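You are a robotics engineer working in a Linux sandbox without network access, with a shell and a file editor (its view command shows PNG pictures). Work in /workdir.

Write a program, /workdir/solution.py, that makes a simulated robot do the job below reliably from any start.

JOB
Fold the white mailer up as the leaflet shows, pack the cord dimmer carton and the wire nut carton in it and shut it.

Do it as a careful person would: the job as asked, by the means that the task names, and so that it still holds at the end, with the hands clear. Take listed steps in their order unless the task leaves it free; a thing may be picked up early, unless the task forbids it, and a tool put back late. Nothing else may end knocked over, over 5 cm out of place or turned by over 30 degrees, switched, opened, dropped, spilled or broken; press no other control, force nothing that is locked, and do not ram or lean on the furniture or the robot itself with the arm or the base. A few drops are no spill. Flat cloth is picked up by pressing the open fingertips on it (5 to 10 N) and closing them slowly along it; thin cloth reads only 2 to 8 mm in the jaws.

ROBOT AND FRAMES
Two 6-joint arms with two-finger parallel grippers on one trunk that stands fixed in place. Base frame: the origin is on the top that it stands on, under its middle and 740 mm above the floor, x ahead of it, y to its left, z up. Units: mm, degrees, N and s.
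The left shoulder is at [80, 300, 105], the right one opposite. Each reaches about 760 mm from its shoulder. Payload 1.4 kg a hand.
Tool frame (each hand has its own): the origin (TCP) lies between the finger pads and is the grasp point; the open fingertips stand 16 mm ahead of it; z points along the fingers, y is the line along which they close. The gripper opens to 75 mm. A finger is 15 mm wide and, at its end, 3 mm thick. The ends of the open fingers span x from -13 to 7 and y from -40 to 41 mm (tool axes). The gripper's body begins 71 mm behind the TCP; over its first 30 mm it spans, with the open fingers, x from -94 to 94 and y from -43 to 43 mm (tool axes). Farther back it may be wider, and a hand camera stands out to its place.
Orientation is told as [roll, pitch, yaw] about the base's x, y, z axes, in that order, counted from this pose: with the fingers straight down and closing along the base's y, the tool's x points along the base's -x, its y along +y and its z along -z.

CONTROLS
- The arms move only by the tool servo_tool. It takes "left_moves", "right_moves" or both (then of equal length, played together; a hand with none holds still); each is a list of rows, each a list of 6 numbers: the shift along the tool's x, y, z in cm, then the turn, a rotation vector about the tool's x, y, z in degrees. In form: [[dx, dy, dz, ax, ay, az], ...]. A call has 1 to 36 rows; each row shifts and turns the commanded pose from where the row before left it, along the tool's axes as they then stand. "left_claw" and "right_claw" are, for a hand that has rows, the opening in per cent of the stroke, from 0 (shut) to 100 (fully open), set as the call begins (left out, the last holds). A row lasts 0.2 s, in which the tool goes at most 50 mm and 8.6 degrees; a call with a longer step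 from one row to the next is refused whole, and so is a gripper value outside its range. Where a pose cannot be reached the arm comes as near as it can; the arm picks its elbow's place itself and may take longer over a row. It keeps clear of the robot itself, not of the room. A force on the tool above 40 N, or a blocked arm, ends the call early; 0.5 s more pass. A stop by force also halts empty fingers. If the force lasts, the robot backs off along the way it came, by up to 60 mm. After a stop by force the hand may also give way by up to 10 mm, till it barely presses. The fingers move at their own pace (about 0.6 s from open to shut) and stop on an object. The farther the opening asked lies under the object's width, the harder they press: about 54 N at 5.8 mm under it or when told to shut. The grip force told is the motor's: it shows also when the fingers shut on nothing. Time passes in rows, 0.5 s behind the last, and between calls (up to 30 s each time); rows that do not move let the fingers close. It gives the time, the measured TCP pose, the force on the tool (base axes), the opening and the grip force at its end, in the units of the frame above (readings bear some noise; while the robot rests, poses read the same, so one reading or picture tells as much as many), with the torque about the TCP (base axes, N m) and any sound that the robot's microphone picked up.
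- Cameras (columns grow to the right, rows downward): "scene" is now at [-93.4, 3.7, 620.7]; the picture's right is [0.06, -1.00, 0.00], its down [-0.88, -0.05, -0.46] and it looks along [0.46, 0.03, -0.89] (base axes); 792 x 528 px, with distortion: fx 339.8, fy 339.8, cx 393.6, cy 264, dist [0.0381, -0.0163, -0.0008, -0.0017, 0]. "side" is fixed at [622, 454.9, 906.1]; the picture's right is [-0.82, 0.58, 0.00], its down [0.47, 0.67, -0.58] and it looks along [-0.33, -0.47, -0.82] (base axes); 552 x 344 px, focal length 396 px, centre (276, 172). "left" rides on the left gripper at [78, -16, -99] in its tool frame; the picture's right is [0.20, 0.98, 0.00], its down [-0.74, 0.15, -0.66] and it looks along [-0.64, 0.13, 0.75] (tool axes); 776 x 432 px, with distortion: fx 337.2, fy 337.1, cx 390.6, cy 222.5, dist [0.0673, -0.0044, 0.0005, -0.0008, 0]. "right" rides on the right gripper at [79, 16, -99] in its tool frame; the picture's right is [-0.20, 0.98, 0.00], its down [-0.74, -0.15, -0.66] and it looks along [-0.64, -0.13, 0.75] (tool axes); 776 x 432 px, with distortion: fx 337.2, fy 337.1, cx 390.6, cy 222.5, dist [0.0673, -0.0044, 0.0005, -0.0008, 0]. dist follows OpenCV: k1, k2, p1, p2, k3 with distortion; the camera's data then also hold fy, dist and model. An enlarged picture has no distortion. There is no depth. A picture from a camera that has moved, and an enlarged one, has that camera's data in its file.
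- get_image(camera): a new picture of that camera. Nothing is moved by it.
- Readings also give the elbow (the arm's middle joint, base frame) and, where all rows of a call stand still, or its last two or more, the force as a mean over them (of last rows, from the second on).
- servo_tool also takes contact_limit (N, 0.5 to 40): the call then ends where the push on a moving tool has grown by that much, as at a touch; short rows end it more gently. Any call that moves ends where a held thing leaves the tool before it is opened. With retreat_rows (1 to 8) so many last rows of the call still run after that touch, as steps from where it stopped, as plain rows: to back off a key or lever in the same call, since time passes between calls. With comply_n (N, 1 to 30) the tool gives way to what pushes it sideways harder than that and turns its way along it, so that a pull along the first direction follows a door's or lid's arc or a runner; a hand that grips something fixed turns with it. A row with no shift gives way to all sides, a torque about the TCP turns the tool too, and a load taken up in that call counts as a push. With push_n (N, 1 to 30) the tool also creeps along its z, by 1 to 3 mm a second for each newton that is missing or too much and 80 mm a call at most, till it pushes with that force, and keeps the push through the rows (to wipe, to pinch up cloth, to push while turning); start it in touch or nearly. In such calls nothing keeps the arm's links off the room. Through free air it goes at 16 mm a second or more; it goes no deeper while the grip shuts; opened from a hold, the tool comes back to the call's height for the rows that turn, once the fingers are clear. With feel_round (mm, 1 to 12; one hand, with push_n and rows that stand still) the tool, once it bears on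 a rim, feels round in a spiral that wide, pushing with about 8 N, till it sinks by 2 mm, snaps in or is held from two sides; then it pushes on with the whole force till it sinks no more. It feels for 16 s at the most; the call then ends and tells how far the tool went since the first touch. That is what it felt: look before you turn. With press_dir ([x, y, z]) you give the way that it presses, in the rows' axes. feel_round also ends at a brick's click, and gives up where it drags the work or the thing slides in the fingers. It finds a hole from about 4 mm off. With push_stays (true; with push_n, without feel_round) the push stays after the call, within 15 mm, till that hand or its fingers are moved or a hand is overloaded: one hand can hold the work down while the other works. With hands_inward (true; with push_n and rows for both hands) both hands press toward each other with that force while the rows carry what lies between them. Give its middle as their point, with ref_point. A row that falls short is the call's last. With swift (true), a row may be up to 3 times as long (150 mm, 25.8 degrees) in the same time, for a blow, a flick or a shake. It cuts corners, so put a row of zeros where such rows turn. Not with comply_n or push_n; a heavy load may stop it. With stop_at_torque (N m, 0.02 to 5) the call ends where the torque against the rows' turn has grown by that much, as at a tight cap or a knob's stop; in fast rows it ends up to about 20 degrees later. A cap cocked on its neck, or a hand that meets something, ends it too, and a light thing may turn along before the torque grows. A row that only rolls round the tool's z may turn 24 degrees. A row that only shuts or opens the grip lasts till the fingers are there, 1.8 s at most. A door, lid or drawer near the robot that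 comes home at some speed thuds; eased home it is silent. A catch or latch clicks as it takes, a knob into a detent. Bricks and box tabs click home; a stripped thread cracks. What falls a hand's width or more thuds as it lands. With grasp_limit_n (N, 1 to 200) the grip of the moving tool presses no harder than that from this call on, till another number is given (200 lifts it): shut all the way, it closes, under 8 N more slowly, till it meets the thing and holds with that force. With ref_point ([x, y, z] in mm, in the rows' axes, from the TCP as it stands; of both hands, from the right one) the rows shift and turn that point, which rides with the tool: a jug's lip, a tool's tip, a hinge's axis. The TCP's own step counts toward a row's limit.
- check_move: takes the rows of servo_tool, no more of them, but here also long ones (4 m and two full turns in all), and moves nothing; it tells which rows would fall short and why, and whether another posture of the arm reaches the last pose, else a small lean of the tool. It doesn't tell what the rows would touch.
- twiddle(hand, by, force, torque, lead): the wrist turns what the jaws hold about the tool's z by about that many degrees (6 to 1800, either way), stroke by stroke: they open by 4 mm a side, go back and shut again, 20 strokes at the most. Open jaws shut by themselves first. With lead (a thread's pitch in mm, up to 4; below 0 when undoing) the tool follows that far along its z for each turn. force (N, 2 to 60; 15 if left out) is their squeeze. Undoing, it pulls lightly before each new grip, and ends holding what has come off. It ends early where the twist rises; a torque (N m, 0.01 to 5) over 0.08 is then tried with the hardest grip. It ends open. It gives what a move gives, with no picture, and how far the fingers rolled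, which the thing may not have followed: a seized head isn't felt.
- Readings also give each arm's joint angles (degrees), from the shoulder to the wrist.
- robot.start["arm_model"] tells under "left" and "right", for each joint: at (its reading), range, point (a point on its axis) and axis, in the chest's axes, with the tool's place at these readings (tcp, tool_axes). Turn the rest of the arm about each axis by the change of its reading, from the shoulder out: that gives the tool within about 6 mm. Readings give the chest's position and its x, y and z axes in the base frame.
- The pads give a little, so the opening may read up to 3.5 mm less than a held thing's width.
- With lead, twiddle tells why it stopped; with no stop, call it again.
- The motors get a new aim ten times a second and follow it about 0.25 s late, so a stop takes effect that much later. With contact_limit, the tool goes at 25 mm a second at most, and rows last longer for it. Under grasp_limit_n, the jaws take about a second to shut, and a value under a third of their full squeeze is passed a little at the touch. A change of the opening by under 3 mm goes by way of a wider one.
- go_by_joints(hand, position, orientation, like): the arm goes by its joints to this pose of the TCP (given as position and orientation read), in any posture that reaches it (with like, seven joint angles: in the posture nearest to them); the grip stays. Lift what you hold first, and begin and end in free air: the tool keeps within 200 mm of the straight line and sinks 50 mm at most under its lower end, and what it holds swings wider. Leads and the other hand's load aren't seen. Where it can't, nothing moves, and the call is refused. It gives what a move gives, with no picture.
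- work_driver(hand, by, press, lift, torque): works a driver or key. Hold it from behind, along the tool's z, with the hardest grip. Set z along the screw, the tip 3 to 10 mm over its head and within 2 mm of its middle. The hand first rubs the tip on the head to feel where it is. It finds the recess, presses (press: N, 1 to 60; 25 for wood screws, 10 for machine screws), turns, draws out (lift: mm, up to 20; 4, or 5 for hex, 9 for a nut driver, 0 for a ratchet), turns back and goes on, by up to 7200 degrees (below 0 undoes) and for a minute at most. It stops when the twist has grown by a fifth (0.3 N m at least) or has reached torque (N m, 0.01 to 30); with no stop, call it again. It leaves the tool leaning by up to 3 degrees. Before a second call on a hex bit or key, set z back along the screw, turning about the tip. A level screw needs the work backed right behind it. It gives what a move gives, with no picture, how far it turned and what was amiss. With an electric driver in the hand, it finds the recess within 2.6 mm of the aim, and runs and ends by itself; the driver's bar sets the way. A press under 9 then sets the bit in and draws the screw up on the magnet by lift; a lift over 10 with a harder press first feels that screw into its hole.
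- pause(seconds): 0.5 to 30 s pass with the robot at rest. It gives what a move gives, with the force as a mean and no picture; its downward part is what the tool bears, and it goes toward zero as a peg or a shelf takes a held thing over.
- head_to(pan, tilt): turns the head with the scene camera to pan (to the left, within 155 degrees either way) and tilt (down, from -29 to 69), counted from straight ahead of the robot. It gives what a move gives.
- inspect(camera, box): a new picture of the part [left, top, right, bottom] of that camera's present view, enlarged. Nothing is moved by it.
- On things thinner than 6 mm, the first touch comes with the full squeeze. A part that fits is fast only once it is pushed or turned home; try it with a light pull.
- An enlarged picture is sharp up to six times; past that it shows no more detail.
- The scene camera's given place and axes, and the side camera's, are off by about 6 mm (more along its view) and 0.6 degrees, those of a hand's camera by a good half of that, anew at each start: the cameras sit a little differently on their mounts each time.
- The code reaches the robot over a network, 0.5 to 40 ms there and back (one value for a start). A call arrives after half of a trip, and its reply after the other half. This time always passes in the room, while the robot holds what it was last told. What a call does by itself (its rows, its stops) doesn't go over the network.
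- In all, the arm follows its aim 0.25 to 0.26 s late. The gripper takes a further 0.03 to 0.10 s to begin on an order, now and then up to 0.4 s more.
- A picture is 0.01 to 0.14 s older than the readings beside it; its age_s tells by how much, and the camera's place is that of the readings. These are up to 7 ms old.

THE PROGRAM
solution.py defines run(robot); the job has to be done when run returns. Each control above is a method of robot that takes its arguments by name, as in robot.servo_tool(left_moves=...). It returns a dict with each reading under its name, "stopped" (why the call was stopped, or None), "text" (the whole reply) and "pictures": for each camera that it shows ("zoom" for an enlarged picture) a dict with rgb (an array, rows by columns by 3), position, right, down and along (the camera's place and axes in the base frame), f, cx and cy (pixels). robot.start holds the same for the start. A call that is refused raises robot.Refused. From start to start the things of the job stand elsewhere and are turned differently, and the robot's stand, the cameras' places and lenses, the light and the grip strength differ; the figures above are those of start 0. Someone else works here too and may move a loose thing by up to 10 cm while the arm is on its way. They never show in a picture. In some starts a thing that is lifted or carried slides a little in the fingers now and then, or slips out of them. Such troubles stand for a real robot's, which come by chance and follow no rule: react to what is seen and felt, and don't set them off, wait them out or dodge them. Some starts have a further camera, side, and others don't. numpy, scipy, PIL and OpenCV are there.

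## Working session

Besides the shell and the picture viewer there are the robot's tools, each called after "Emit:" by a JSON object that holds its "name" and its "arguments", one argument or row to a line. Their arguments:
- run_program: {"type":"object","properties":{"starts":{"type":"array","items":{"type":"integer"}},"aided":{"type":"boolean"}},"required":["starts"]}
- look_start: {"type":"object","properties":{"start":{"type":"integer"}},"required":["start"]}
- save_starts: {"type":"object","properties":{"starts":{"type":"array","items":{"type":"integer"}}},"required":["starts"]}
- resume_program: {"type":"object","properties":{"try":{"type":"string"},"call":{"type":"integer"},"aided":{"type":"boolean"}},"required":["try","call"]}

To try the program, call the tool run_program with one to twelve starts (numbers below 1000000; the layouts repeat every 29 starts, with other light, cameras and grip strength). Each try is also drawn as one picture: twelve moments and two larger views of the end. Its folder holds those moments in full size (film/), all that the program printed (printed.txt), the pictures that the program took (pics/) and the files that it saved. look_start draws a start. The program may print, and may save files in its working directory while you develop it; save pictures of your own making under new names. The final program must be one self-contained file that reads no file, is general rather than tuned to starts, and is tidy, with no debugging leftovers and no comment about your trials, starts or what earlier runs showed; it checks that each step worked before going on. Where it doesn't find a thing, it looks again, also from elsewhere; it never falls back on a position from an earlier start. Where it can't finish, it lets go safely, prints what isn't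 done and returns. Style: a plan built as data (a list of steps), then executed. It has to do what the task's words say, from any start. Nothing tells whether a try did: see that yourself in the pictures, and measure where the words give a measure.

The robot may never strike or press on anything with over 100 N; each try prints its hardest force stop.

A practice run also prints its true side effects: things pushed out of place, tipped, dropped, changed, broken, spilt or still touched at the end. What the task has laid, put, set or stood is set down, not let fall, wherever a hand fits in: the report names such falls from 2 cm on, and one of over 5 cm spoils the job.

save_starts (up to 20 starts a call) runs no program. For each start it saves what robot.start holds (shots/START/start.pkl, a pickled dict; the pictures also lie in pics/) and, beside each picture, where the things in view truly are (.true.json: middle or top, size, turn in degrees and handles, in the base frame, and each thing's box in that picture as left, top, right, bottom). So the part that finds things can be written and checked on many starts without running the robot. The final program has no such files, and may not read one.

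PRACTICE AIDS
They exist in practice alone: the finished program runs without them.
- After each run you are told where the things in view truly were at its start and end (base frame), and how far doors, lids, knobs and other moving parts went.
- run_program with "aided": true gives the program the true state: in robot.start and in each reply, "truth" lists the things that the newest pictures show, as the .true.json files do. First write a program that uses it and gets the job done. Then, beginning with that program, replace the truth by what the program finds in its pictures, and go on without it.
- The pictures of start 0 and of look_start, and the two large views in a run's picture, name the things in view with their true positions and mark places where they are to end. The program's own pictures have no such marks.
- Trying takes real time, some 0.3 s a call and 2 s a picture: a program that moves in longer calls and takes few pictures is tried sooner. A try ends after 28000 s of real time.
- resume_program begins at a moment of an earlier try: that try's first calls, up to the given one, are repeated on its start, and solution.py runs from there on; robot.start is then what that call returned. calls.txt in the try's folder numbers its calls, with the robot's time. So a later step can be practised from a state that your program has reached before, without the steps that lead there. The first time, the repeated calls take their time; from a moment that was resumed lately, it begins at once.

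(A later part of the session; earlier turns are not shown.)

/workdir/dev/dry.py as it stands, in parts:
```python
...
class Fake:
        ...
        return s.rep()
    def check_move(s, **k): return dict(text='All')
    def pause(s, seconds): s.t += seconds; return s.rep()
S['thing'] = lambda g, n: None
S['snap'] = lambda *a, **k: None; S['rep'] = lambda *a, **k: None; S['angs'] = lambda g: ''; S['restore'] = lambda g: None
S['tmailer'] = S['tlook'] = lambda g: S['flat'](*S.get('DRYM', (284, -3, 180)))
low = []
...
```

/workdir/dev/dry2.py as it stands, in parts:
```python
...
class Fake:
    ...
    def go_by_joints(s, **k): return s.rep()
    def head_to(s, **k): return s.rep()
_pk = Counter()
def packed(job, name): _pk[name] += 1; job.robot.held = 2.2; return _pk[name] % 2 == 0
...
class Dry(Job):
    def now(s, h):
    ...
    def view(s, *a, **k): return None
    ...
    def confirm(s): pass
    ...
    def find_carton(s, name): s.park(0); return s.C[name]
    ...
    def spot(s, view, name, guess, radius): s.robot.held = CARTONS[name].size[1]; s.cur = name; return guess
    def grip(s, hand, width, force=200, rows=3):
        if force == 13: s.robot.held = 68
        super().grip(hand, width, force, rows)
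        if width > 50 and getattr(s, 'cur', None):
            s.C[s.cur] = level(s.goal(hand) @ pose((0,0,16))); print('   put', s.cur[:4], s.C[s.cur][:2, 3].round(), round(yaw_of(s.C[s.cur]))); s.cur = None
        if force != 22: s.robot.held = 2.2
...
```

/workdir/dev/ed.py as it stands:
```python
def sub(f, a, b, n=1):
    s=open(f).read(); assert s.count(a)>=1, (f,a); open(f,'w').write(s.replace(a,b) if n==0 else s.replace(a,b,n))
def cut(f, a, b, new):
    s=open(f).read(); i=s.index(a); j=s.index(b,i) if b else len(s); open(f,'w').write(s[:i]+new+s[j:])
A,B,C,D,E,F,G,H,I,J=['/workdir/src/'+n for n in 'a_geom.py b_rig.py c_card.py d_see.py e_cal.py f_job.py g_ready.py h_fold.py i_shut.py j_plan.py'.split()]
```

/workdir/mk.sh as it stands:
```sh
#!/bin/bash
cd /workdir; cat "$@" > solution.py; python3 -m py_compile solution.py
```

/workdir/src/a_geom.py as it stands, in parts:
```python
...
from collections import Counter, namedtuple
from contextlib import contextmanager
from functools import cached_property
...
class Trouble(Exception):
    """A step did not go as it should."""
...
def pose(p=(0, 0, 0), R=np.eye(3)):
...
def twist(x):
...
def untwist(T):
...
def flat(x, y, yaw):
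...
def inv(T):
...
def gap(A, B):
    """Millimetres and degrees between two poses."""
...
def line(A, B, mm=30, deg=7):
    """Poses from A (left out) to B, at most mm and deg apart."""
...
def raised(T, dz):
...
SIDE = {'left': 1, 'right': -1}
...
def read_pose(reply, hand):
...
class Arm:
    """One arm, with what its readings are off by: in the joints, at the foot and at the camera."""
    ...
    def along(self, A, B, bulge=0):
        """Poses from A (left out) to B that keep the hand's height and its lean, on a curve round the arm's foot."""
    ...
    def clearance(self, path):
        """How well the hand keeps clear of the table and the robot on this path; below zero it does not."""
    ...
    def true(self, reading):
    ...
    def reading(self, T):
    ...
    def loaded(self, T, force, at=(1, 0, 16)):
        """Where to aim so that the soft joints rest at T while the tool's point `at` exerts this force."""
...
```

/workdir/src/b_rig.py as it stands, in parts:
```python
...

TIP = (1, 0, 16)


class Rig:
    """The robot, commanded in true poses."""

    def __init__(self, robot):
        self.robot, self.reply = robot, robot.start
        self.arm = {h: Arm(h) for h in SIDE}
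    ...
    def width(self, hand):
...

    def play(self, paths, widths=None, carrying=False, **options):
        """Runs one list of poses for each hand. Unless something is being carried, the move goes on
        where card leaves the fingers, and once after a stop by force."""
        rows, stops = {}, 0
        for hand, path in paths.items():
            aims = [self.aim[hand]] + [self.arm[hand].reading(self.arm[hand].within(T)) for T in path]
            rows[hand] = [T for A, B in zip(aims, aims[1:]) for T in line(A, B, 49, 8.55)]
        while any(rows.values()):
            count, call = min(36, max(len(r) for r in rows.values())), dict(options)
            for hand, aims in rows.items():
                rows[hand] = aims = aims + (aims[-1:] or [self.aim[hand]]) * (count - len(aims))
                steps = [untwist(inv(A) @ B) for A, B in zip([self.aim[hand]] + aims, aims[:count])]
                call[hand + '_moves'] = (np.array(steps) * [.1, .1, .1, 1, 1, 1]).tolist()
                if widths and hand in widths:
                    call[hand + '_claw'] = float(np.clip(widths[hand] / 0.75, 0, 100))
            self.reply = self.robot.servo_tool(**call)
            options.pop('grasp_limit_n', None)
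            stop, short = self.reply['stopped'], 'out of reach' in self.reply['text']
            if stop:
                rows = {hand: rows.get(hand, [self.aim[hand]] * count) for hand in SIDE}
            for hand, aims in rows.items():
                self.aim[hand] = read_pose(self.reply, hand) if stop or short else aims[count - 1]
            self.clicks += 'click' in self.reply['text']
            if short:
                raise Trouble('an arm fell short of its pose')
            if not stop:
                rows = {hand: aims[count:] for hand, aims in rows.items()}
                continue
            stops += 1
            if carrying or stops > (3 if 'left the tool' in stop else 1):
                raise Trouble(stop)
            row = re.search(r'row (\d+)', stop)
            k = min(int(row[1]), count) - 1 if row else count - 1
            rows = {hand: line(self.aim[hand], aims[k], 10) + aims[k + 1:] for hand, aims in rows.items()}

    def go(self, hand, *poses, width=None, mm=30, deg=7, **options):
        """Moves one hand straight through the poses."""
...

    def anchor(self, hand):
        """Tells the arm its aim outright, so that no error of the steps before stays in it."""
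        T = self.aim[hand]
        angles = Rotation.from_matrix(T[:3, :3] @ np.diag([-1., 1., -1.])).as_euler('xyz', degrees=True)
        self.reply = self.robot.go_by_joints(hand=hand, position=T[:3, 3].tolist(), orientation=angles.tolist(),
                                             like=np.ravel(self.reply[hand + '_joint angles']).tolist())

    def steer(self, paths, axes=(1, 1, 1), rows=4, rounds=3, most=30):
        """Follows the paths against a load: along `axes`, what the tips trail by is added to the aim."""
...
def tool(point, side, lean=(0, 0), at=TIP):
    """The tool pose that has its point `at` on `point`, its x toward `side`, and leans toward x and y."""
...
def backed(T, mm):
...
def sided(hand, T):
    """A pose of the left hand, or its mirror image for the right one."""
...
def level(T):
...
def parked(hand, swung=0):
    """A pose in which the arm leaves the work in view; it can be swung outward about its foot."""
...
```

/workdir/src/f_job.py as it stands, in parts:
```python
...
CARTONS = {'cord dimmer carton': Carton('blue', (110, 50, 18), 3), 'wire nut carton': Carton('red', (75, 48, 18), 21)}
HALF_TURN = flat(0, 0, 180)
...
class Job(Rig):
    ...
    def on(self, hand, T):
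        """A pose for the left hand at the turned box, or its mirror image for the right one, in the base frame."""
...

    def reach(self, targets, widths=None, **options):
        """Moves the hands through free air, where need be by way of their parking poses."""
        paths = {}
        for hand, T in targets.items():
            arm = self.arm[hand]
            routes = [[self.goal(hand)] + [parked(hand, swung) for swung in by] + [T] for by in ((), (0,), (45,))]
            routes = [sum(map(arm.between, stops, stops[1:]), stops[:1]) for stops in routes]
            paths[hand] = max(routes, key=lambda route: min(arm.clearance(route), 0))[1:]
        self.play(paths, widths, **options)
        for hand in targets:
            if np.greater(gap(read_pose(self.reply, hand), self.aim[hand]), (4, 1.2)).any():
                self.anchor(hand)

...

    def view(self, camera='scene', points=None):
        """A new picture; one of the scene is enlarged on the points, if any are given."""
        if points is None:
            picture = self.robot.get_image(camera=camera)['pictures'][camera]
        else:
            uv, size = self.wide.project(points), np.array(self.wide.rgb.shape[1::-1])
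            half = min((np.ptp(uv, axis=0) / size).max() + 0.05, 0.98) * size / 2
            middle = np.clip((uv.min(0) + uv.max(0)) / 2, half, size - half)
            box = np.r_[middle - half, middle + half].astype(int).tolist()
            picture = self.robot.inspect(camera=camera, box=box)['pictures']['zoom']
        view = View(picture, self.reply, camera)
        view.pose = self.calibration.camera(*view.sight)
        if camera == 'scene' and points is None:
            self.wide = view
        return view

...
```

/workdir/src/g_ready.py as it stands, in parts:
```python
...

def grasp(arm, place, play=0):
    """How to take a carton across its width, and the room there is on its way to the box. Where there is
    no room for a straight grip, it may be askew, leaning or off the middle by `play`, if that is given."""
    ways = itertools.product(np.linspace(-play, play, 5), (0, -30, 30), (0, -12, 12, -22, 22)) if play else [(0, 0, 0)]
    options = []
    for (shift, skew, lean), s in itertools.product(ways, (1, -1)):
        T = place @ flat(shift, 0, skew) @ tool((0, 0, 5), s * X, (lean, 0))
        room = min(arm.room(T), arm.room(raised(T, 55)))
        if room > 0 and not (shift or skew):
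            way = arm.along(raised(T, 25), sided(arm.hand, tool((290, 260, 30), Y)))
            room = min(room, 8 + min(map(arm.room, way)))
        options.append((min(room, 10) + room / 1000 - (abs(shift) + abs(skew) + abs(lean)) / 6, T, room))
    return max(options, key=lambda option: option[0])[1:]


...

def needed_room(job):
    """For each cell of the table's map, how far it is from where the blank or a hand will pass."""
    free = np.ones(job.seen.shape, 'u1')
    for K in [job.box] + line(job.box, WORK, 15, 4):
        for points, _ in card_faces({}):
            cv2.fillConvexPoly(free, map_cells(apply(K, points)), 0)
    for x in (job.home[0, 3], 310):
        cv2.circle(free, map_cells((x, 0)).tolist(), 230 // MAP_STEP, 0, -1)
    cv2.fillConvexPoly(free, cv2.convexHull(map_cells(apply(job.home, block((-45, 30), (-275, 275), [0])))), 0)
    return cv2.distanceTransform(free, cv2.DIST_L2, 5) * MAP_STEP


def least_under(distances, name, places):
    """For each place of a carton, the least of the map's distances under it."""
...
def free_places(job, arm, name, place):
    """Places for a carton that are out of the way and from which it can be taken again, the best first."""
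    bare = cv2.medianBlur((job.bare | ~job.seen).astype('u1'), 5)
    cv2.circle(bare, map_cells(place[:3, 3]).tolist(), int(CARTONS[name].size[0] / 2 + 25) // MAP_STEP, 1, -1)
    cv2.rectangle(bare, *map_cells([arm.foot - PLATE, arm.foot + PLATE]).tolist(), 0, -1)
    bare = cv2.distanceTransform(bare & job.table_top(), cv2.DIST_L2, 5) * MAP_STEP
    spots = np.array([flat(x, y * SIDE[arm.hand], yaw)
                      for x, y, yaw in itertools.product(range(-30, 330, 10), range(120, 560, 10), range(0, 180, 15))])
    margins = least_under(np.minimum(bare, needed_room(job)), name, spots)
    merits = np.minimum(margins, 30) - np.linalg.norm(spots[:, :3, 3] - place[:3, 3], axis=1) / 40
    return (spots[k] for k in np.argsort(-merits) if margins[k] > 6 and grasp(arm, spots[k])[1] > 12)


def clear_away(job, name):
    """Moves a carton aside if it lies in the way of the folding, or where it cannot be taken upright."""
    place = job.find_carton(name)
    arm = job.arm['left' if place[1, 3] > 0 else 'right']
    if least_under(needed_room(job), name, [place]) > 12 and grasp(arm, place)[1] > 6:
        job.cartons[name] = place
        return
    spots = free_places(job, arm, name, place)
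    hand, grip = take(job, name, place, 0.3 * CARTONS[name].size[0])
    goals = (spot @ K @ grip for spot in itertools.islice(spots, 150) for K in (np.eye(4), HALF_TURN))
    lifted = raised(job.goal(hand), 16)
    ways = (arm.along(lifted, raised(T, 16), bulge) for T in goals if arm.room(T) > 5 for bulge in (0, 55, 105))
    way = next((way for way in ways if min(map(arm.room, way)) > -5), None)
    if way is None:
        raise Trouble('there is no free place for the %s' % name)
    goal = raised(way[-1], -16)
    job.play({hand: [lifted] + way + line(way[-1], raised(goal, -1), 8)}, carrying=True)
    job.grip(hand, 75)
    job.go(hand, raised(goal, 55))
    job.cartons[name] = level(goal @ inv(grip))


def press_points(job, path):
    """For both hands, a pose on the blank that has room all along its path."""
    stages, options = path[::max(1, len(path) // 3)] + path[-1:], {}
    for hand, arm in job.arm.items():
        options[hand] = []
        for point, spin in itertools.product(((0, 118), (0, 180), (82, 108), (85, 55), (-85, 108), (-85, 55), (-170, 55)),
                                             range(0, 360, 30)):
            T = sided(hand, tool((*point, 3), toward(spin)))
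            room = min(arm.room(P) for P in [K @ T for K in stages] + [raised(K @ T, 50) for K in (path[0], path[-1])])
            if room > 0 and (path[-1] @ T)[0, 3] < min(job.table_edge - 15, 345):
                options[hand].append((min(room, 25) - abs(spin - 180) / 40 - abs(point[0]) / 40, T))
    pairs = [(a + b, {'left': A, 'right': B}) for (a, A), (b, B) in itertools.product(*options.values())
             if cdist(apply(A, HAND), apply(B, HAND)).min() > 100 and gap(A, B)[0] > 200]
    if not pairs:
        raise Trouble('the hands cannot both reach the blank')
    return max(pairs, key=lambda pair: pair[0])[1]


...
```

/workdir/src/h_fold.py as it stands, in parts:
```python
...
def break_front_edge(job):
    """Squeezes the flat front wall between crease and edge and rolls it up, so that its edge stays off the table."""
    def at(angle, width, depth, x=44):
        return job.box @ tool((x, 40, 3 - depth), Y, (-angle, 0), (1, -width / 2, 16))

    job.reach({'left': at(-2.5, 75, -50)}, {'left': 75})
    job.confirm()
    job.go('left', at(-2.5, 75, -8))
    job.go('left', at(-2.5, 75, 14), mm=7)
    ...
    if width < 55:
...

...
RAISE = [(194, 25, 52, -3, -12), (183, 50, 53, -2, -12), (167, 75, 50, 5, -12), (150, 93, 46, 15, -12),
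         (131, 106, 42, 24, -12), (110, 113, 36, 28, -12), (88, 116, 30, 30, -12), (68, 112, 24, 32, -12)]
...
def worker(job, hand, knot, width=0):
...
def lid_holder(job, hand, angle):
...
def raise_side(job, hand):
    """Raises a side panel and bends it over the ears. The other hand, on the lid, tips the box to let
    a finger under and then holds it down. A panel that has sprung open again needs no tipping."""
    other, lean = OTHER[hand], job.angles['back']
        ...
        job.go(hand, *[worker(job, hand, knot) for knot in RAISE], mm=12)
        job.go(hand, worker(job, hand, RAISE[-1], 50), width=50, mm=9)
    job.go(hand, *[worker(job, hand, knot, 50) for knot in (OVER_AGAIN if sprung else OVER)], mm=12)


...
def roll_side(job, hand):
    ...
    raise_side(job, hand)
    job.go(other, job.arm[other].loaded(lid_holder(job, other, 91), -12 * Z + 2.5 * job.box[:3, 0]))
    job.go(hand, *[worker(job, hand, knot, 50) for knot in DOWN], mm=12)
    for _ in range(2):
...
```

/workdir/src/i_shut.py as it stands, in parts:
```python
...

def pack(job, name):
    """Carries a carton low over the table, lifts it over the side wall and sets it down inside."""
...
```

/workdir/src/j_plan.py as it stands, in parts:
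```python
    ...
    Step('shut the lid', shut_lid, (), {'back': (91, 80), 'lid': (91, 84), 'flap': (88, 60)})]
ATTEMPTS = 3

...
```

```bash
cd /workdir; cp -r src /tmp/src_077; cat > /tmp/e.py <<'E'
exec(open('/workdir/dev/ed.py').read())
sub(B, '''TIP = (1, 0, 16)


class Rig:''', '''TIP = (1, 0, 16)


def rows_through(aims):
    return [(untwist(inv(A) @ B) * [.1, .1, .1, 1, 1, 1]).tolist() for A, B in zip(aims, aims[1:])]


class Rig:''')
sub(B, '''                steps = [untwist(inv(A) @ B) for A, B in zip([self.aim[hand]] + aims, aims[:count])]
                call[hand + '_moves'] = (np.array(steps) * [.1, .1, .1, 1, 1, 1]).tolist()
''', '''                call[hand + '_moves'] = rows_through([self.aim[hand]] + aims[:count])
''')
sub(B, '''    def play(self, paths, widths=None, carrying=False, **options):
        """Runs one list of poses for each hand. Unless something is being carried, the move goes on
''', '''    def can_follow(self, hand, path):
        """Asks the robot whether the arm would get along this path without meeting itself."""
        aims = [self.arm[hand].reading(T) for T in path[::-1 - len(path) // 36][::-1]]
        return (min(map(self.arm[hand].margin, path)) > 0.5
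                and 'fall short' not in self.robot.check_move(**{hand + '_moves': rows_through([self.aim[hand]] + aims)})['text'])

    def play(self, paths, widths=None, strict=False, **options):
        """Runs one list of poses for each hand. Unless it is strict, the move goes on
''')
sub(B, 'if carrying or stops', 'if strict or stops')
sub(B, '''    def anchor(self, hand):
        """Tells the arm its aim outright, so that no error of the steps before stays in it."""
        T = self.aim[hand]
''', '''    def anchor(self, hand, goal=None):
        """Tells the arm its aim (or a new goal) outright, so that no error of the steps before stays in it."""
        T = self.aim[hand] if goal is None else self.arm[hand].reading(goal)
''')
sub(B, '''like=np.ravel(self.reply[hand + '_joint angles']).tolist())
''', '''like=np.ravel(self.reply[hand + '_joint angles']).tolist())
        self.aim[hand] = T
''')
cut(F, '    def reach(self, targets', '    def view(self', '''    def route(self, hand, T):
        """A way through free air, where need be by way of a parking pose."""
        arm = self.arm[hand]
        routes = [[self.goal(hand)] + [parked(hand, swung) for swung in by] + [T] for by in ((), (0,), (45,))]
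        routes = [sum(map(arm.between, stops, stops[1:]), stops[:1]) for stops in routes]
        return max(routes, key=lambda route: min(arm.clearance(route), 0))[1:]

    def reach(self, targets, widths=None, **options):
        self.play({hand: self.route(hand, T) for hand, T in targets.items()}, widths, **options)
        for hand in targets:
            if np.greater(gap(read_pose(self.reply, hand), self.aim[hand]), (4, 1.2)).any():
                self.anchor(hand)

    def park(self, swung=0):
        targets = {h: parked(h, swung) for h in SIDE if gap(self.goal(h), parked(h, swung))[0] > 15}
        try:
            self.reach(targets)
        except Trouble:
            for hand, T in targets.items():
                self.anchor(hand, T)

    def withdraw(self):
        """Lets go of whatever is held and takes the hands away from the work."""
        for hand in SIDE:
            T = self.now(hand)
            if T[2, 3] < 140:
                with suppress(Trouble):
                    self.go(hand, T, width=max(self.width(hand) + 8, 26), grasp_limit_n=200)
                    ways = [backed(T, 70), raised(backed(T, 35), 40), raised(T, 60), backed(T, 35)]
                    self.go(hand, next((way for way in ways if self.can_follow(hand, line(T, way, 15))), T), mm=15)
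        self.park()

''')
sub(A, 'from contextlib import contextmanager', 'from contextlib import contextmanager, suppress')
cut(G, 'def grasp(arm', 'def needed_room', '''def carton_grips(shift=0, skew=0, lean=0):
    """The two poses, against a carton, of a hand that holds it across its width."""
    return [flat(shift, 0, skew) @ tool((0, 0, 5), s * X, (lean, 0)) for s in (1, -1)]


def grip_room(arm, T):
    """The room that the hand has at this grip, above it and on its way to the box."""
    room = min(arm.room(T), arm.room(raised(T, 55)))
    way = arm.along(raised(T, 25), sided(arm.hand, tool((290, 260, 30), Y))) if room > 0 else []
    return min([room] + [8 + arm.room(P) for P in way])


def choose_grip(job, hand, name, place):
    """The plainest grip that the arm can get to, and whether it is straight: not askew, leaning or off the middle."""
    ways = itertools.product(np.linspace(-0.3, 0.3, 5) * CARTONS[name].size[0], (0, -30, 30), (0, -12, 12, -22, 22))
    for way in sorted(ways, key=lambda way: np.abs(way).sum()):
        for grip in sorted(carton_grips(*way), key=lambda grip: -grip_room(job.arm[hand], place @ grip)):
            T, above = place @ grip, raised(place @ grip, 55)
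            if job.arm[hand].room(T) > -15 and job.can_follow(hand, job.route(hand, above) + line(above, raised(T, -2), 12)):
                return grip, np.allclose(way, 0)
    raise Trouble('the arm cannot get at the %s' % name)


def take(job, name, place):
    """Grips a carton, after a look from close by. Gives the hand, its grip and whether that is straight."""
    hand = 'left' if place[1, 3] > 0 else 'right'
    job.grip(hand, 75)
    for _ in range(4):
        grip, straight = choose_grip(job, hand, name, place)
        job.reach({hand: raised(place @ grip, 55)})
        seen = job.spot(job.view(hand), name, place, 130)
        if seen is None:
            raise Trouble('the %s is gone' % name)
        seen = min(seen, seen @ HALF_TURN, key=lambda T: gap(place, T)[1])
        there, place = np.less(gap(place, seen), (20, 15)).all(), seen
        if there and job.can_follow(hand, [raised(place @ grip, z) for z in (35, 25, 12, 0)]):
            job.go(hand, raised(place @ grip, 35), raised(place @ grip, 22), mm=20)
            job.go(hand, place @ grip, strict=True, contact_limit=22)
            job.grip(hand, 0, 22)
            if -5 < job.width(hand) - CARTONS[name].size[1] < (5 if straight else 22):
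                return hand, grip, straight
            break
    raise Trouble('the %s is not in the fingers' % name)


def carrying_way(job, hand, goals, height):
    """A way at this height to the first of the goals that the arm can get to, or None."""
    arm, lifted = job.arm[hand], raised(job.goal(hand), height)
    ways = ([lifted] + arm.along(lifted, raised(T, height), bulge) for T in goals if arm.room(T) > 5 for bulge in (0, 50, 100))
    return next((way for way in ways if min(map(arm.room, way)) > -15
                 and job.can_follow(hand, way + [raised(way[-1], -height)])), None)


def set_down(job, name, hand, grip, spots):
    """Carries the held carton to the first of the spots that the arm can get to, and lets go of it there."""
    way = carrying_way(job, hand, (spot @ K @ grip for spot in spots for K in (np.eye(4), HALF_TURN)), 16)
    if way is None:
        raise Trouble('there is no free place for the %s' % name)
    goal = raised(way[-1], -16)
    job.play({hand: way + line(way[-1], raised(goal, -1), 8)}, strict=True)
    job.grip(hand, 75)
    job.go(hand, raised(goal, 55))
    job.cartons[name] = level(goal @ inv(grip))


''')
cut(G, "    return (spots[k] for k in np.argsort(-merits)", 'def press_points', '''    spots = (spots[k] for k in np.argsort(-merits) if margins[k] > 6)
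    return (spot for spot in spots if any(grip_room(arm, spot @ grip) > 12 for grip in carton_grips()))


def clear_away(job, name):
    """Moves a carton aside if it lies in the way of the folding."""
    place = job.find_carton(name)
    if least_under(needed_room(job), name, [place]) > 12:
        job.cartons[name] = place
        return
    spots = free_places(job, job.arm['left' if place[1, 3] > 0 else 'right'], name, place)
    hand, grip, _ = take(job, name, place)
    set_down(job, name, hand, grip, itertools.islice(spots, 150))


''')
cut(I, "def pack(job, name):", "    try:\n        job.confirm()", '''def fetch(job, name):
    """Brings a carton beside the box in a straight grip. One that cannot be taken so is first set down there."""
    for _ in range(3):
        hand, grip, straight = take(job, name, job.find_carton(name))
        way = straight and carrying_way(job, hand, [job.on(hand, tool((-12, 250, 5), Y))], 25)
        if way:
            job.play({hand: way}, strict=True)
            return hand
        set_down(job, name, hand, grip, [job.on(hand, flat(-12, 235, yaw)) for yaw in (90, 60, 120, 30, 150, 0)])
    raise Trouble('the %s cannot be taken straight' % name)


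def pack(job, name):
    """Lifts a carton over the side wall and sets it down inside."""
    if packed(job, name):
        return
    hand, height = fetch(job, name), CARTONS[name].level
    inside, over, beside, low = (job.on(hand, tool(point, Y)) for point in (
        (-2, 0, height + 5), (-12, 0, 87), (-12, 250, 87), (-12, 250, 30)))
''')
sub(I, 'carrying=True', 'strict=True', 0)
sub(H, '''        job.go(hand, worker(job, hand, RAISE[-1], 50), width=50, mm=9)
''', '''        job.go(hand, worker(job, hand, RAISE[-1], 50), width=50, mm=9)
    job.go(other, job.arm[other].loaded(lid_holder(job, other, 91), -13 * Z + 2.5 * job.box[:3, 0]))
''')
sub(H, '''    job.go(other, job.arm[other].loaded(lid_holder(job, other, 91), -12 * Z + 2.5 * job.box[:3, 0]))
''', '')
sub(H, '''a finger under and then holds it down. A panel that has sprung open again needs no tipping."""''',
 '''a finger under, then holds it down and draws the back wall upright. A panel that has sprung open needs no tipping."""''')
sub(J, 'ATTEMPTS = 3', 'ATTEMPTS = 5')
E
python3 /tmp/e.py; grep -n "carrying=" src/*.py; python3 - <<'E'
s=open('/workdir/dev/dry2.py').read()
s=s.replace("    def head_to(s, **k)","    def check_move(s, **k):\n        h = list(k)[0][:-6]; T = s.T[h]; arm = Arm(h); m = 99\n        for row in k[h + '_moves']: T = T @ twist(np.array(row) * [10, 10, 10, 1, 1, 1]); m = min(m, arm.room(arm.true(T)))\n        return dict(text='every row' if m > -3 else 'would fall short')\n    def head_to(s, **k)")
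s=s.replace("if width > 50 and getattr(s, 'cur', None):","if width > 50 and getattr(s, 'cur', None) and s.goal(hand)[2, 3] < 40:")
open('/workdir/dev/dry2.py','w').write(s)
E
time python3 dev/dry2.py 0 1 2 4 5 6 7 8 9 10 11 12 13 14 2>&1 | cut -c1-150
```

```text
Traceback (most recent call last):
  File "/workdir/dev/dry2.py", line 70, in dry
    try: perform(job, step)
         ~~~~~~~^^^^^^^^^^^
  File "<string>", line 40, in perform
  File "<string>", line 171, in clear_away
  File "<string>", line 119, in set_down
  File "<string>", line 113, in carrying_way
  File "<string>", line 113, in <genexpr>
  File "<string>", line 112, in <genexpr>
  File "<string>", line 119, in <genexpr>
  File "<string>", line 160, in <genexpr>
  File "<string>", line 159, in <genexpr>
TypeError: 'generator' object is not subscriptable
Traceback (most recent call last):
  File "/workdir/dev/dry2.py", line 70, in dry
    try: perform(job, step)
         ~~~~~~~^^^^^^^^^^^
  File "<string>", line 40, in perform
  File "<string>", line 171, in clear_away
  File "<string>", line 119, in set_down
  File "<string>", line 113, in carrying_way
  File "<string>", line 113, in <genexpr>
  File "<string>", line 112, in <genexpr>
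  File "<string>", line 119, in <genexpr>
  File "<string>", line 160, in <genexpr>
  File "<string>", line 159, in <genexpr>
TypeError: 'generator' object is not subscriptable
Traceback (most recent call last):
  File "/workdir/dev/dry2.py", line 70, in dry
    try: perform(job, step)
         ~~~~~~~^^^^^^^^^^^
  File "<string>", line 40, in perform
  File "<string>", line 171, in clear_away
  File "<string>", line 119, in set_down
  File "<string>", line 113, in carrying_way
  File "<string>", line 113, in <genexpr>
  File "<string>", line 112, in <genexpr>
  File "<string>", line 119, in <genexpr>
  File "<string>", line 160, in <genexpr>
  File "<string>", line 159, in <genexpr>
TypeError: 'generator' object is not subscriptable
Traceback (most recent call last):
  File "/workdir/dev/dry2.py", line 70, in dry
    try: perform(job, step)
         ~~~~~~~^^^^^^^^^^^
  File "<string>", line 40, in perform
  File "<string>", line 171, in clear_away
  File "<string>", line 119, in set_down
  File "<string>", line 113, in carrying_way
  File "<string>", line 113, in <genexpr>
  File "<string>", line 112, in <genexpr>
  File "<string>", line 119, in <genexpr>
  File "<string>", line 160, in <genexpr>
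  File "<string>", line 159, in <genexpr>
TypeError: 'generator' object is not subscriptable
Traceback (most recent call last):
  File "/workdir/dev/dry2.py", line 70, in dry
    try: perform(job, step)
         ~~~~~~~^^^^^^^^^^^
  File "<string>", line 40, in perform
  File "<string>", line 171, in clear_away
  File "<string>", line 119, in set_down
  File "<string>", line 113, in carrying_way
  File "<string>", line 113, in <genexpr>
  File "<string>", line 112, in <genexpr>
  File "<string>", line 119, in <genexpr>
  File "<string>", line 160, in <genexpr>
  File "<string>", line 159, in <genexpr>
TypeError: 'generator' object is not subscriptable
Traceback (most recent call last):
  File "/workdir/dev/dry2.py", line 70, in dry
    try: perform(job, step)
         ~~~~~~~^^^^^^^^^^^
  File "<string>", line 40, in perform
  File "<string>", line 171, in clear_away
  File "<string>", line 119, in set_down
  File "<string>", line 113, in carrying_way
  File "<string>", line 113, in <genexpr>
  File "<string>", line 112, in <genexpr>
  File "<string>", line 119, in <genexpr>
  File "<string>", line 160, in <genexpr>
  File "<string>", line 159, in <genexpr>
TypeError: 'generator' object is not subscriptable
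Traceback (most recent call last):
  File "/workdir/dev/dry2.py", line 70, in dry
    try: perform(job, step)
         ~~~~~~~^^^^^^^^^^^
  File "<string>", line 40, in perform
  File "<string>", line 171, in clear_away
  File "<string>", line 119, in set_down
  File "<string>", line 113, in carrying_way
  File "<string>", line 113, in <genexpr>
  File "<string>", line 112, in <genexpr>
  File "<string>", line 119, in <genexpr>
  File "<string>", line 160, in <genexpr>
  File "<string>", line 159, in <genexpr>
TypeError: 'generator' object is not subscriptable
Traceback (most recent call last):
  File "/workdir/dev/dry2.py", line 70, in dry
    try: perform(job, step)
         ~~~~~~~^^^^^^^^^^^
  File "<string>", line 40, in perform
  File "<string>", line 171, in clear_away
  File "<string>", line 119, in set_down
  File "<string>", line 113, in carrying_way
  File "<string>", line 113, in <genexpr>
  File "<string>", line 112, in <genexpr>
  File "<string>", line 119, in <genexpr>
  File "<string>", line 160, in <genexpr>
  File "<string>", line 159, in <genexpr>
TypeError: 'generator' object is not subscriptable
Traceback (most recent call last):
  File "/workdir/dev/dry2.py", line 70, in dry
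    try: perform(job, step)
         ~~~~~~~^^^^^^^^^^^
  File "<string>", line 40, in perform
  File "<string>", line 171, in clear_away
  File "<string>", line 119, in set_down
  File "<string>", line 113, in carrying_way
  File "<string>", line 113, in <genexpr>
  File "<string>", line 112, in <genexpr>
  File "<string>", line 119, in <genexpr>
  File "<string>", line 160, in <genexpr>
  File "<string>", line 159, in <genexpr>
TypeError: 'generator' object is not subscriptable
Traceback (most recent call last):
  File "/workdir/dev/dry2.py", line 70, in dry
    try: perform(job, step)
         ~~~~~~~^^^^^^^^^^^
  File "<string>", line 40, in perform
  File "<string>", line 171, in clear_away
  File "<string>", line 119, in set_down
  File "<string>", line 113, in carrying_way
  File "<string>", line 113, in <genexpr>
  File "<string>", line 112, in <genexpr>
  File "<string>", line 119, in <genexpr>
  File "<string>", line 160, in <genexpr>
  File "<string>", line 159, in <genexpr>
TypeError: 'generator' object is not subscriptable
Traceback (most recent call last):
  File "/workdir/dev/dry2.py", line 70, in dry
    try: perform(job, step)
         ~~~~~~~^^^^^^^^^^^
  File "<string>", line 40, in perform
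  File "<string>", line 171, in clear_away
  File "<string>", line 119, in set_down
  File "<string>", line 113, in carrying_way
  File "<string>", line 113, in <genexpr>
  File "<string>", line 112, in <genexpr>
  File "<string>", line 119, in <genexpr>
  File "<string>", line 160, in <genexpr>
  File "<string>", line 159, in <genexpr>
TypeError: 'generator' object is not subscriptable
Traceback (most recent call last):
  File "/workdir/dev/dry2.py", line 70, in dry
    try: perform(job, step)
         ~~~~~~~^^^^^^^^^^^
  File "<string>", line 40, in perform
  File "<string>", line 171, in clear_away
  File "<string>", line 119, in set_down
  File "<string>", line 113, in carrying_way
  File "<string>", line 113, in <genexpr>
  File "<string>", line 112, in <genexpr>
  File "<string>", line 119, in <genexpr>
  File "<string>", line 160, in <genexpr>
  File "<string>", line 159, in <genexpr>
TypeError: 'generator' object is not subscriptable
Traceback (most recent call last):
  File "/workdir/dev/dry2.py", line 70, in dry
    try: perform(job, step)
         ~~~~~~~^^^^^^^^^^^
  File "<string>", line 40, in perform
  File "<string>", line 171, in clear_away
  File "<string>", line 119, in set_down
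  File "<string>", line 113, in carrying_way
  File "<string>", line 113, in <genexpr>
  File "<string>", line 112, in <genexpr>
  File "<string>", line 119, in <genexpr>
  File "<string>", line 160, in <genexpr>
  File "<string>", line 159, in <genexpr>
TypeError: 'generator' object is not subscriptable
layout 0 [172.   8.] 11 [array([195., 359.]), array([ 300., -334.])]
   edge 382.5
   put cord [283.  -1.] 90
layout 1 [296.   7.] 5 [array([250., 429.]), array([ 250., -322.])]
   FAILED make room by the wire nut carton TypeError("'generator' object is not subscriptable")
layout 2 [205. 102.] 30 [array([257., 592.]), array([ 238., -100.])]
   FAILED make room by the wire nut carton TypeError("'generator' object is not subscriptable")
layout 4 [190. 166.] 11 [array([276., 486.]), array([ 237., -121.])]
   FAILED make room by the wire nut carton TypeError("'generator' object is not subscriptable")
layout 5 [183.  28.] -22 [array([253., 387.]), array([ 284., -208.])]
   FAILED make room by the wire nut carton TypeError("'generator' object is not subscriptable")
layout 6 [203. 211.] -25 [array([197., 614.]), array([231., -83.])]
   FAILED make room by the wire nut carton TypeError("'generator' object is not subscriptable")
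layout 7 [182.  76.] 20 [array([128., 428.]), array([ 297., -189.])]
   FAILED make room by the wire nut carton TypeError("'generator' object is not subscriptable")
layout 8 [220. 127.] 28 [array([178., 535.]), array([ 188., -189.])]
   FAILED make room by the wire nut carton TypeError("'generator' object is not subscriptable")
layout 9 [219. 157.] -14 [array([123., 517.]), array([ 137., -177.])]
   FAILED make room by the wire nut carton TypeError("'generator' object is not subscriptable")
layout 10 [248. 226.] 17 [array([ 95., 529.]), array([146., -73.])]
   FAILED make room by the wire nut carton TypeError("'generator' object is not subscriptable")
layout 11 [235. 112.] 16 [array([197., 456.]), array([ 151., -174.])]
   FAILED make room by the wire nut carton TypeError("'generator' object is not subscriptable")
layout 12 [211. 200.] -20 [array([249., 598.]), array([  15., -128.])]
   FAILED make room by the wire nut carton TypeError("'generator' object is not subscriptable")
layout 13 [189.  37.] 7 [array([259., 339.]), array([ 172., -449.])]
   FAILED make room by the cord dimmer carton TypeError("'generator' object is not subscriptable")
layout 14 [244. 172.] 16 [array([138., 615.]), array([  94., -107.])]
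   FAILED make room by the wire nut carton TypeError("'generator' object is not subscriptable")
real	0m10.985s
user	0m10.910s
sys	0m0.133s
```

```bash
cd /workdir; cat > /tmp/e.py <<'E'
exec(open('/workdir/dev/ed.py').read())
sub(G,'''    spots = (spots[k] for k in np.argsort(-merits) if margins[k] > 6)
    return (spot for spot in spots if any(grip_room(arm, spot @ grip) > 12 for grip in carton_grips()))
''','''    return (spots[k] for k in np.argsort(-merits)
            if margins[k] > 6 and any(grip_room(arm, spots[k] @ grip) > 12 for grip in carton_grips()))
''')
E
python3 /tmp/e.py; (python3 dev/dry2.py 0 1 2 4 5 6 7 8 9 10 11 12 13 14 > /tmp/d1.txt 2>&1 &  python3 dev/dry2.py 15 16 17 18 19 20 21 22 23 24 25 26 27 28 > /tmp/d2.txt 2>&1; wait); cat /tmp/d1.txt /tmp/d2.txt | grep -v -E "edge|put (cord|wire) \[2[0-9][0-9]\. +-?[01]\.\] -?90" | cut -c1-130 | head -90
```

```text
layout 0 [172.   8.] 11 [array([195., 359.]), array([ 300., -334.])]
layout 1 [296.   7.] 5 [array([250., 429.]), array([ 250., -322.])]
   put wire [ 251. -330.] -180
layout 2 [205. 102.] 30 [array([257., 592.]), array([ 238., -100.])]
   put wire [ 311. -330.] -180
layout 4 [190. 166.] 11 [array([276., 486.]), array([ 237., -121.])]
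   put wire [ 200. -311.] 90
layout 5 [183.  28.] -22 [array([253., 387.]), array([ 284., -208.])]
   put wire [ 281. -330.] -180
layout 6 [203. 211.] -25 [array([197., 614.]), array([231., -83.])]
   put wire [ 251. -320.] -180
layout 7 [182.  76.] 20 [array([128., 428.]), array([ 297., -189.])]
   put wire [ 301. -330.] -180
   put cord [273. 251.] 90
layout 8 [220. 127.] 28 [array([178., 535.]), array([ 188., -189.])]
   put wire [ 200. -281.] 105
layout 9 [219. 157.] -14 [array([123., 517.]), array([ 137., -177.])]
   put wire [ 191. -329.] -135
layout 10 [248. 226.] 17 [array([ 95., 529.]), array([146., -73.])]
   put wire [ 190. -289.] -120
layout 11 [235. 112.] 16 [array([197., 456.]), array([ 151., -174.])]
   put wire [ 200. -309.] -90
layout 12 [211. 200.] -20 [array([249., 598.]), array([  15., -128.])]
   put wire [ 211. -301.] 135
layout 13 [189.  37.] 7 [array([259., 339.]), array([ 172., -449.])]
   put cord [261. 340.] -150
layout 14 [244. 172.] 16 [array([138., 615.]), array([  94., -107.])]
   put wire [ 291. -330.] -180
layout 15 [185. 115.] 7 [array([249., 452.]), array([ 162., -177.])]
   put wire [ 200. -309.] -90
layout 16 [266. 175.] 15 [array([130., 449.]), array([ 192., -209.])]
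   put wire [ 200. -309.] -90
   put cord [273. 234.] 90
layout 17 [250.  75.] -20 [array([162., 519.]), array([  70., -132.])]
   put wire [ 200. -309.] -90
layout 18 [217. 197.] 13 [array([206., 557.]), array([ 123., -123.])]
   put wire [ 190. -269.] -105
layout 19 [148.  27.] 18 [array([155., 464.]), array([ 250., -235.])]
   put wire [ 251. -330.] -180
layout 20 [236. 218.] 27 [array([ 53., 573.]), array([241., -60.])]
   put wire [ 210. -289.] -75
layout 21 [253. 135.] -30 [array([122., 525.]), array([ 161., -159.])]
   put wire [ 200. -309.] -90
layout 22 [200. -68.] 21 [array([230., 364.]), array([ 180., -417.])]
layout 23 [194.  94.] 35 [array([275., 500.]), array([ 189., -220.])]
   put wire [ 200. -279.] -75
layout 24 [316.  48.] -23 [array([223., 492.]), array([ 204., -222.])]
   put wire [ 200. -319.] -90
layout 25 [176. 101.] -22 [array([262., 555.]), array([ 188., -155.])]
   put wire [ 200. -281.] 105
layout 26 [217. 127.] 15 [array([159., 532.]), array([ 200., -116.])]
   put wire [ 251. -320.] 165
layout 27 [267. 138.] -8 [array([170., 648.]), array([123., -71.])]
   put wire [ 190. -269.] -105
layout 28 [248. 207.] -32 [array([266., 563.]), array([136., -90.])]
   put wire [ 200. -269.] -105
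```

```bash
cd /workdir
./mk.sh src/*.py dev/h.py
```

```text
(no output)
```

Emit:
{"name": "run_program", "arguments": {
  "starts": [108,109,114,117,123,130,118,120,121,124,126,135],
  "aided": true
}}

```text
start 108: the program ran to its end; ended at 110 s after 172 calls; force stops 0; side effects: none; picture: runs/080_start108/film.png
truly, at the start (base frame, mm): white mailer middle [253.0, 135.0, 2.0], turned 60.0 degrees; cord dimmer carton middle [122.0, 525.0, 9.0], turned -145.0 degrees; white mailer inside top [250.0, 137.0, 3.0], turned 60.0 degrees; wire nut carton middle [161.0, -159.0, 9.0], turned 114.0 degrees; white mailer right inner wall middle [347.0, 299.0, 2.0], turned to -0.0 degrees (shut 90.0, open 0.0); white mailer right wall top middle [330.0, 269.0, 2.0], turned to -0.0 degrees (shut 90.0, open 0.0); white mailer right outer wall middle [313.0, 239.0, 2.0], turned to -0.0 degrees (shut 90.0, open 0.0); white mailer right front ear middle [378.0, 188.0, 2.0], turned to -0.0 degrees (shut 90.0, open 0.0); white mailer right back ear middle [236.0, 269.0, 2.0], turned to 0.0 degrees (shut 90.0, open 0.0); white mailer front wall middle [325.0, 94.0, 2.0], turned to 0.0 degrees (shut 90.0, open 0.0); white mailer right lid wing middle [161.0, 303.0, 2.0], turned to 0.0 degrees (shut 90.0, open 0.0); white mailer back wall middle [181.0, 176.0, 2.0], turned to -0.0 degrees (shut 90.0, open 0.0); white mailer lid middle [111.0, 217.0, 2.0], turned to -0.0 degrees (shut 90.0, open 0.0); white mailer left front ear middle [271.0, 1.0, 2.0], turned to -0.0 degrees (shut 90.0, open 0.0); white mailer left outer wall middle [194.0, 31.0, 2.0], turned to -0.0 degrees (shut 90.0, open 0.0); white mailer left back ear middle [129.0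, 82.0, 2.0], turned to 0.0 degrees (shut 90.0, open 0.0)
truly, at the end (base frame, mm): white mailer middle [253.0, 135.0, 2.0], turned 60.0 degrees; cord dimmer carton middle [122.0, 525.0, 9.0], turned -145.0 degrees; white mailer inside top [250.0, 137.0, 3.0], turned 60.0 degrees; wire nut carton middle [111.0, -214.0, 9.0], turned 113.0 degrees; white mailer right back ear middle [236.0, 269.0, 2.0], turned to 0.0 degrees (shut 90.0, open 0.0); white mailer right wall top middle [330.0, 269.0, 2.0], turned to -0.0 degrees (shut 90.0, open 0.0); white mailer right outer wall middle [313.0, 239.0, 2.0], turned to -0.0 degrees (shut 90.0, open 0.0); white mailer right inner wall middle [347.0, 299.0, 2.0], turned to -0.0 degrees (shut 90.0, open 0.0); white mailer right lid wing middle [161.0, 303.0, 2.0], turned to 0.0 degrees (shut 90.0, open 0.0); white mailer back wall middle [181.0, 176.0, 2.0], turned to -0.0 degrees (shut 90.0, open 0.0); white mailer right front ear middle [378.0, 188.0, 2.0], turned to -0.0 degrees (shut 90.0, open 0.0); white mailer lid middle [111.0, 217.0, 2.0], turned to -0.0 degrees (shut 90.0, open 0.0); white mailer front wall middle [325.0, 94.0, 2.0], turned to 0.0 degrees (shut 90.0, open 0.0); white mailer tuck flap middle [43.0, 255.0, 2.0], turned to -0.0 degrees (shut 90.0, open 0.0); white mailer left back ear middle [129.0, 82.0, 2.0], turned to 0.0 degrees (shut 90.0, open 0.0); white mailer left lid wing middle [61.0, 130.0, 2.0], turned to 0.0 degrees (shut 90.0, open 0.0)
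truly, parts that move: white mailer right inner wall turns from 90 (shut) to 0 (open) degrees: -0 at the start, -0 to -0 on the way, -0 at the end; white mailer right wall top turns from 90 (shut) to 0 (open) degrees: -0 at the start, -0 to -0 on the way, -0 at the end; white mailer right outer wall turns from 90 (shut) to 0 (open) degrees: -0 at the start, -0 to -0 on the way, -0 at the end; white mailer right front ear turns from 90 (shut) to 0 (open) degrees: -0 at the start, -0 to -0 on the way, -0 at the end; white mailer right back ear turns from 90 (shut) to 0 (open) degrees: 0 at the start, 0 to 0 on the way, 0 at the end; white mailer front wall turns from 90 (shut) to 0 (open) degrees: 0 at the start, 0 to 0 on the way, 0 at the end; white mailer right lid wing turns from 90 (shut) to 0 (open) degrees: 0 at the start, 0 to 0 on the way, 0 at the end; white mailer back wall turns from 90 (shut) to 0 (open) degrees: -0 at the start, -0 to -0 on the way, -0 at the end
make room by the wire nut carton: the arm cannot get at the wire nut carton; trying again
make room by the wire nut carton: the arm cannot get at the wire nut carton; trying again
make room by the wire nut carton: the arm cannot get at the wire nut carton; trying again
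make room by the wire nut carton: the arm cannot get at the wire nut carton; trying again
Stopped: the arm cannot get at the wire nut carton.
Not done: make room by the wire nut carton; draw the blank between the hands; check the arms at the place of work; break the crease of the front wall; raise the front wall and the back wall; turn the box round; stand the front wall upright; fold the left back ear in; fold the left front ear in; fold the right back ear in; fold the right front ear in; roll the left side wall in; roll the right side wall in; pack the cord dimmer carton; pack the wire nut carton; crease the wings of the lid; fold the left wing square; fold the right wing square; fold the flap; shut the lid.

start 109: the program ran to its end; ended at 692 s after 376 calls; force stops 0; side effects: none; picture: runs/080_start109/film.png
truly, at the start (base frame, mm): white mailer middle [200.0, -68.0, 2.0], turned 111.0 degrees; cord dimmer carton middle [230.0, 364.0, 9.0], turned 42.0 degrees; white mailer inside top [197.0, -69.0, 3.0], turned 111.0 degrees; wire nut carton middle [180.0, -417.0, 9.0], turned -84.0 degrees; white mailer left inner wall middle [269.0, -244.0, 2.0], turned to -0.0 degrees (shut 90.0, open 0.0); white mailer right front ear middle [238.0, 62.0, 2.0], turned to -0.0 degrees (shut 90.0, open 0.0); white mailer left wall top middle [256.0, -212.0, 2.0], turned to -0.0 degrees (shut 90.0, open 0.0); white mailer left back ear middle [163.0, -198.0, 2.0], turned to 0.0 degrees (shut 90.0, open 0.0); white mailer left lid wing middle [83.0, -221.0, 2.0], turned to 0.0 degrees (shut 90.0, open 0.0); white mailer left outer wall middle [244.0, -180.0, 2.0], turned to -0.0 degrees (shut 90.0, open 0.0); white mailer right inner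 wall middle [132.0, 108.0, 2.0], turned to -0.0 degrees (shut 90.0, open 0.0); white mailer right wall top middle [145.0, 77.0, 2.0], turned to -0.0 degrees (shut 90.0, open 0.0); white mailer right outer wall middle [157.0, 44.0, 2.0], turned to -0.0 degrees (shut 90.0, open 0.0); white mailer front wall middle [278.0, -38.0, 2.0], turned to 0.0 degrees (shut 90.0, open 0.0); white mailer left front ear middle [315.0, -139.0, 2.0], turned to -0.0 degrees (shut 90.0, open 0.0); yellow t-shirt middle [50.0, 528.0, 35.0], its own corners (two of the hem, then the upper outer ends) [[77.0, 486.0, 1.0], [40.0, 526.0, 1.0], [77.0, 641.0, 1.0], [86.0, 558.0, 1.0]], the middle of its top edge [71.0, 560.0, 58.0], 16% lying open
truly, at the end (base frame, mm): white mailer middle [293.0, 3.0, 2.0], turned -90.0 degrees; cord dimmer carton middle [291.0, 4.0, 12.0], turned -90.0 degrees; white mailer inside top [297.0, 3.0, 3.0], turned -90.0 degrees; wire nut carton middle [291.0, 5.0, 30.0], turned 91.0 degrees; white mailer left wall top middle [293.0, 88.0, 64.0], turned to 92.4 degrees (shut 90.0, open 0.0); white mailer right wall top middle [294.0, -82.0, 64.0], turned to 94.5 degrees (shut 90.0, open 0.0); white mailer left outer wall middle [293.0, 92.0, 33.0], turned to 89.6 degrees (shut 90.0, open 0.0); white mailer left front ear middle [263.0, 88.0, 33.0], turned to 89.4 degrees (shut 90.0, open 0.0); white mailer right outer wall middle [294.0, -85.0, 33.0], turned to 89.6 degrees (shut 90.0, open 0.0); white mailer right front ear middle [263.0, -82.0, 33.0], turned to 89.4 degrees (shut 90.0, open 0.0); white mailer left inner wall middle [293.0, 85.0, 34.0], turned to 86.9 degrees (shut 90.0, open 0.0); white mailer left lid wing middle [295.0, 80.0, 39.0],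 turned to 91.3 degrees (shut 90.0, open 0.0); white mailer right inner wall middle [294.0, -78.0, 33.0], turned to 84.8 degrees (shut 90.0, open 0.0); white mailer left back ear middle [321.0, 88.0, 31.0], turned to 89.5 degrees (shut 90.0, open 0.0); white mailer right lid wing middle [295.0, -74.0, 39.0], turned to 90.4 degrees (shut 90.0, open 0.0); white mailer right back ear middle [322.0, -82.0, 31.0], turned to 89.5 degrees (shut 90.0, open 0.0)
truly, parts that move: white mailer left inner wall turns from 90 (shut) to 0 (open) degrees: -0 at the start, -0 to 110 on the way, 86.9 at the end; white mailer right front ear turns from 90 (shut) to 0 (open) degrees: -0 at the start, -46.3 to 148.3 on the way, 89.4 at the end; white mailer left wall top turns from 90 (shut) to 0 (open) degrees: -0 at the start, -0.6 to 98.5 on the way, 92.4 at the end; white mailer left back ear turns from 90 (shut) to 0 (open) degrees: 0 at the start, 0 to 149.5 on the way, 89.5 at the end; white mailer left lid wing turns from 90 (shut) to 0 (open) degrees: 0 at the start, -0.2 to 172 on the way, 91.3 at the end; white mailer left outer wall turns from 90 (shut) to 0 (open) degrees: -0 at the start, -0 to 90.4 on the way, 89.6 at the end; white mailer right inner wall turns from 90 (shut) to 0 (open) degrees: -0 at the start, -0 to 110.3 on the way, 84.8 at the end; white mailer right wall top turns from 90 (shut) to 0 (open) degrees: -0 at the start, -0.7 to 98.2 on the way, 94.5 at the end
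The mailer is folded, packed and shut.

start 114: the program ran to its end; ended at 737 s after 409 calls; force stops 0; side effects: none; picture: runs/080_start114/film.png
truly, at the start (base frame, mm): white mailer middle [267.0, 138.0, 2.0], turned 82.0 degrees; cord dimmer carton middle [170.0, 648.0, 9.0], turned -107.0 degrees; white mailer inside top [263.0, 139.0, 3.0], turned 82.0 degrees; wire nut carton middle [123.0, -71.0, 9.0], turned 157.0 degrees; white mailer right front ear middle [362.0, 234.0, 2.0], turned to -0.0 degrees (shut 90.0, open 0.0); white mailer right inner wall middle [292.0, 326.0, 2.0], turned to -0.0 degrees (shut 90.0, open 0.0); white mailer right wall top middle [287.0, 292.0, 2.0], turned to -0.0 degrees (shut 90.0, open 0.0); white mailer right outer wall middle [283.0, 257.0, 2.0], turned to -0.0 degrees (shut 90.0, open 0.0); white mailer front wall middle [349.0, 128.0, 2.0], turned to 0.0 degrees (shut 90.0, open 0.0); white mailer right back ear middle [200.0, 256.0, 2.0], turned to 0.0 degrees (shut 90.0, open 0.0); white mailer back wall middle [184.0, 149.0, 2.0], turned to -0.0 degrees (shut 90.0, open 0.0); white mailer left front ear middle [334.0, 21.0, 2.0], turned to -0.0 degrees (shut 90.0, open 0.0); white mailer right lid wing middle [117.0, 259.0, 2.0], turned to 0.0 degrees (shut 90.0, open 0.0); white mailer left inner wall middle [242.0, -49.0, 2.0], turned to -0.0 degrees (shut 90.0, open 0.0); white mailer left outer wall middle [251.0, 19.0, 2.0], turned to -0.0 degrees (shut 90.0, open 0.0); white mailer left wall top middle [247.0, -15.0, 2.0], turned to -0.0 degrees (shut 90.0, open 0.0)
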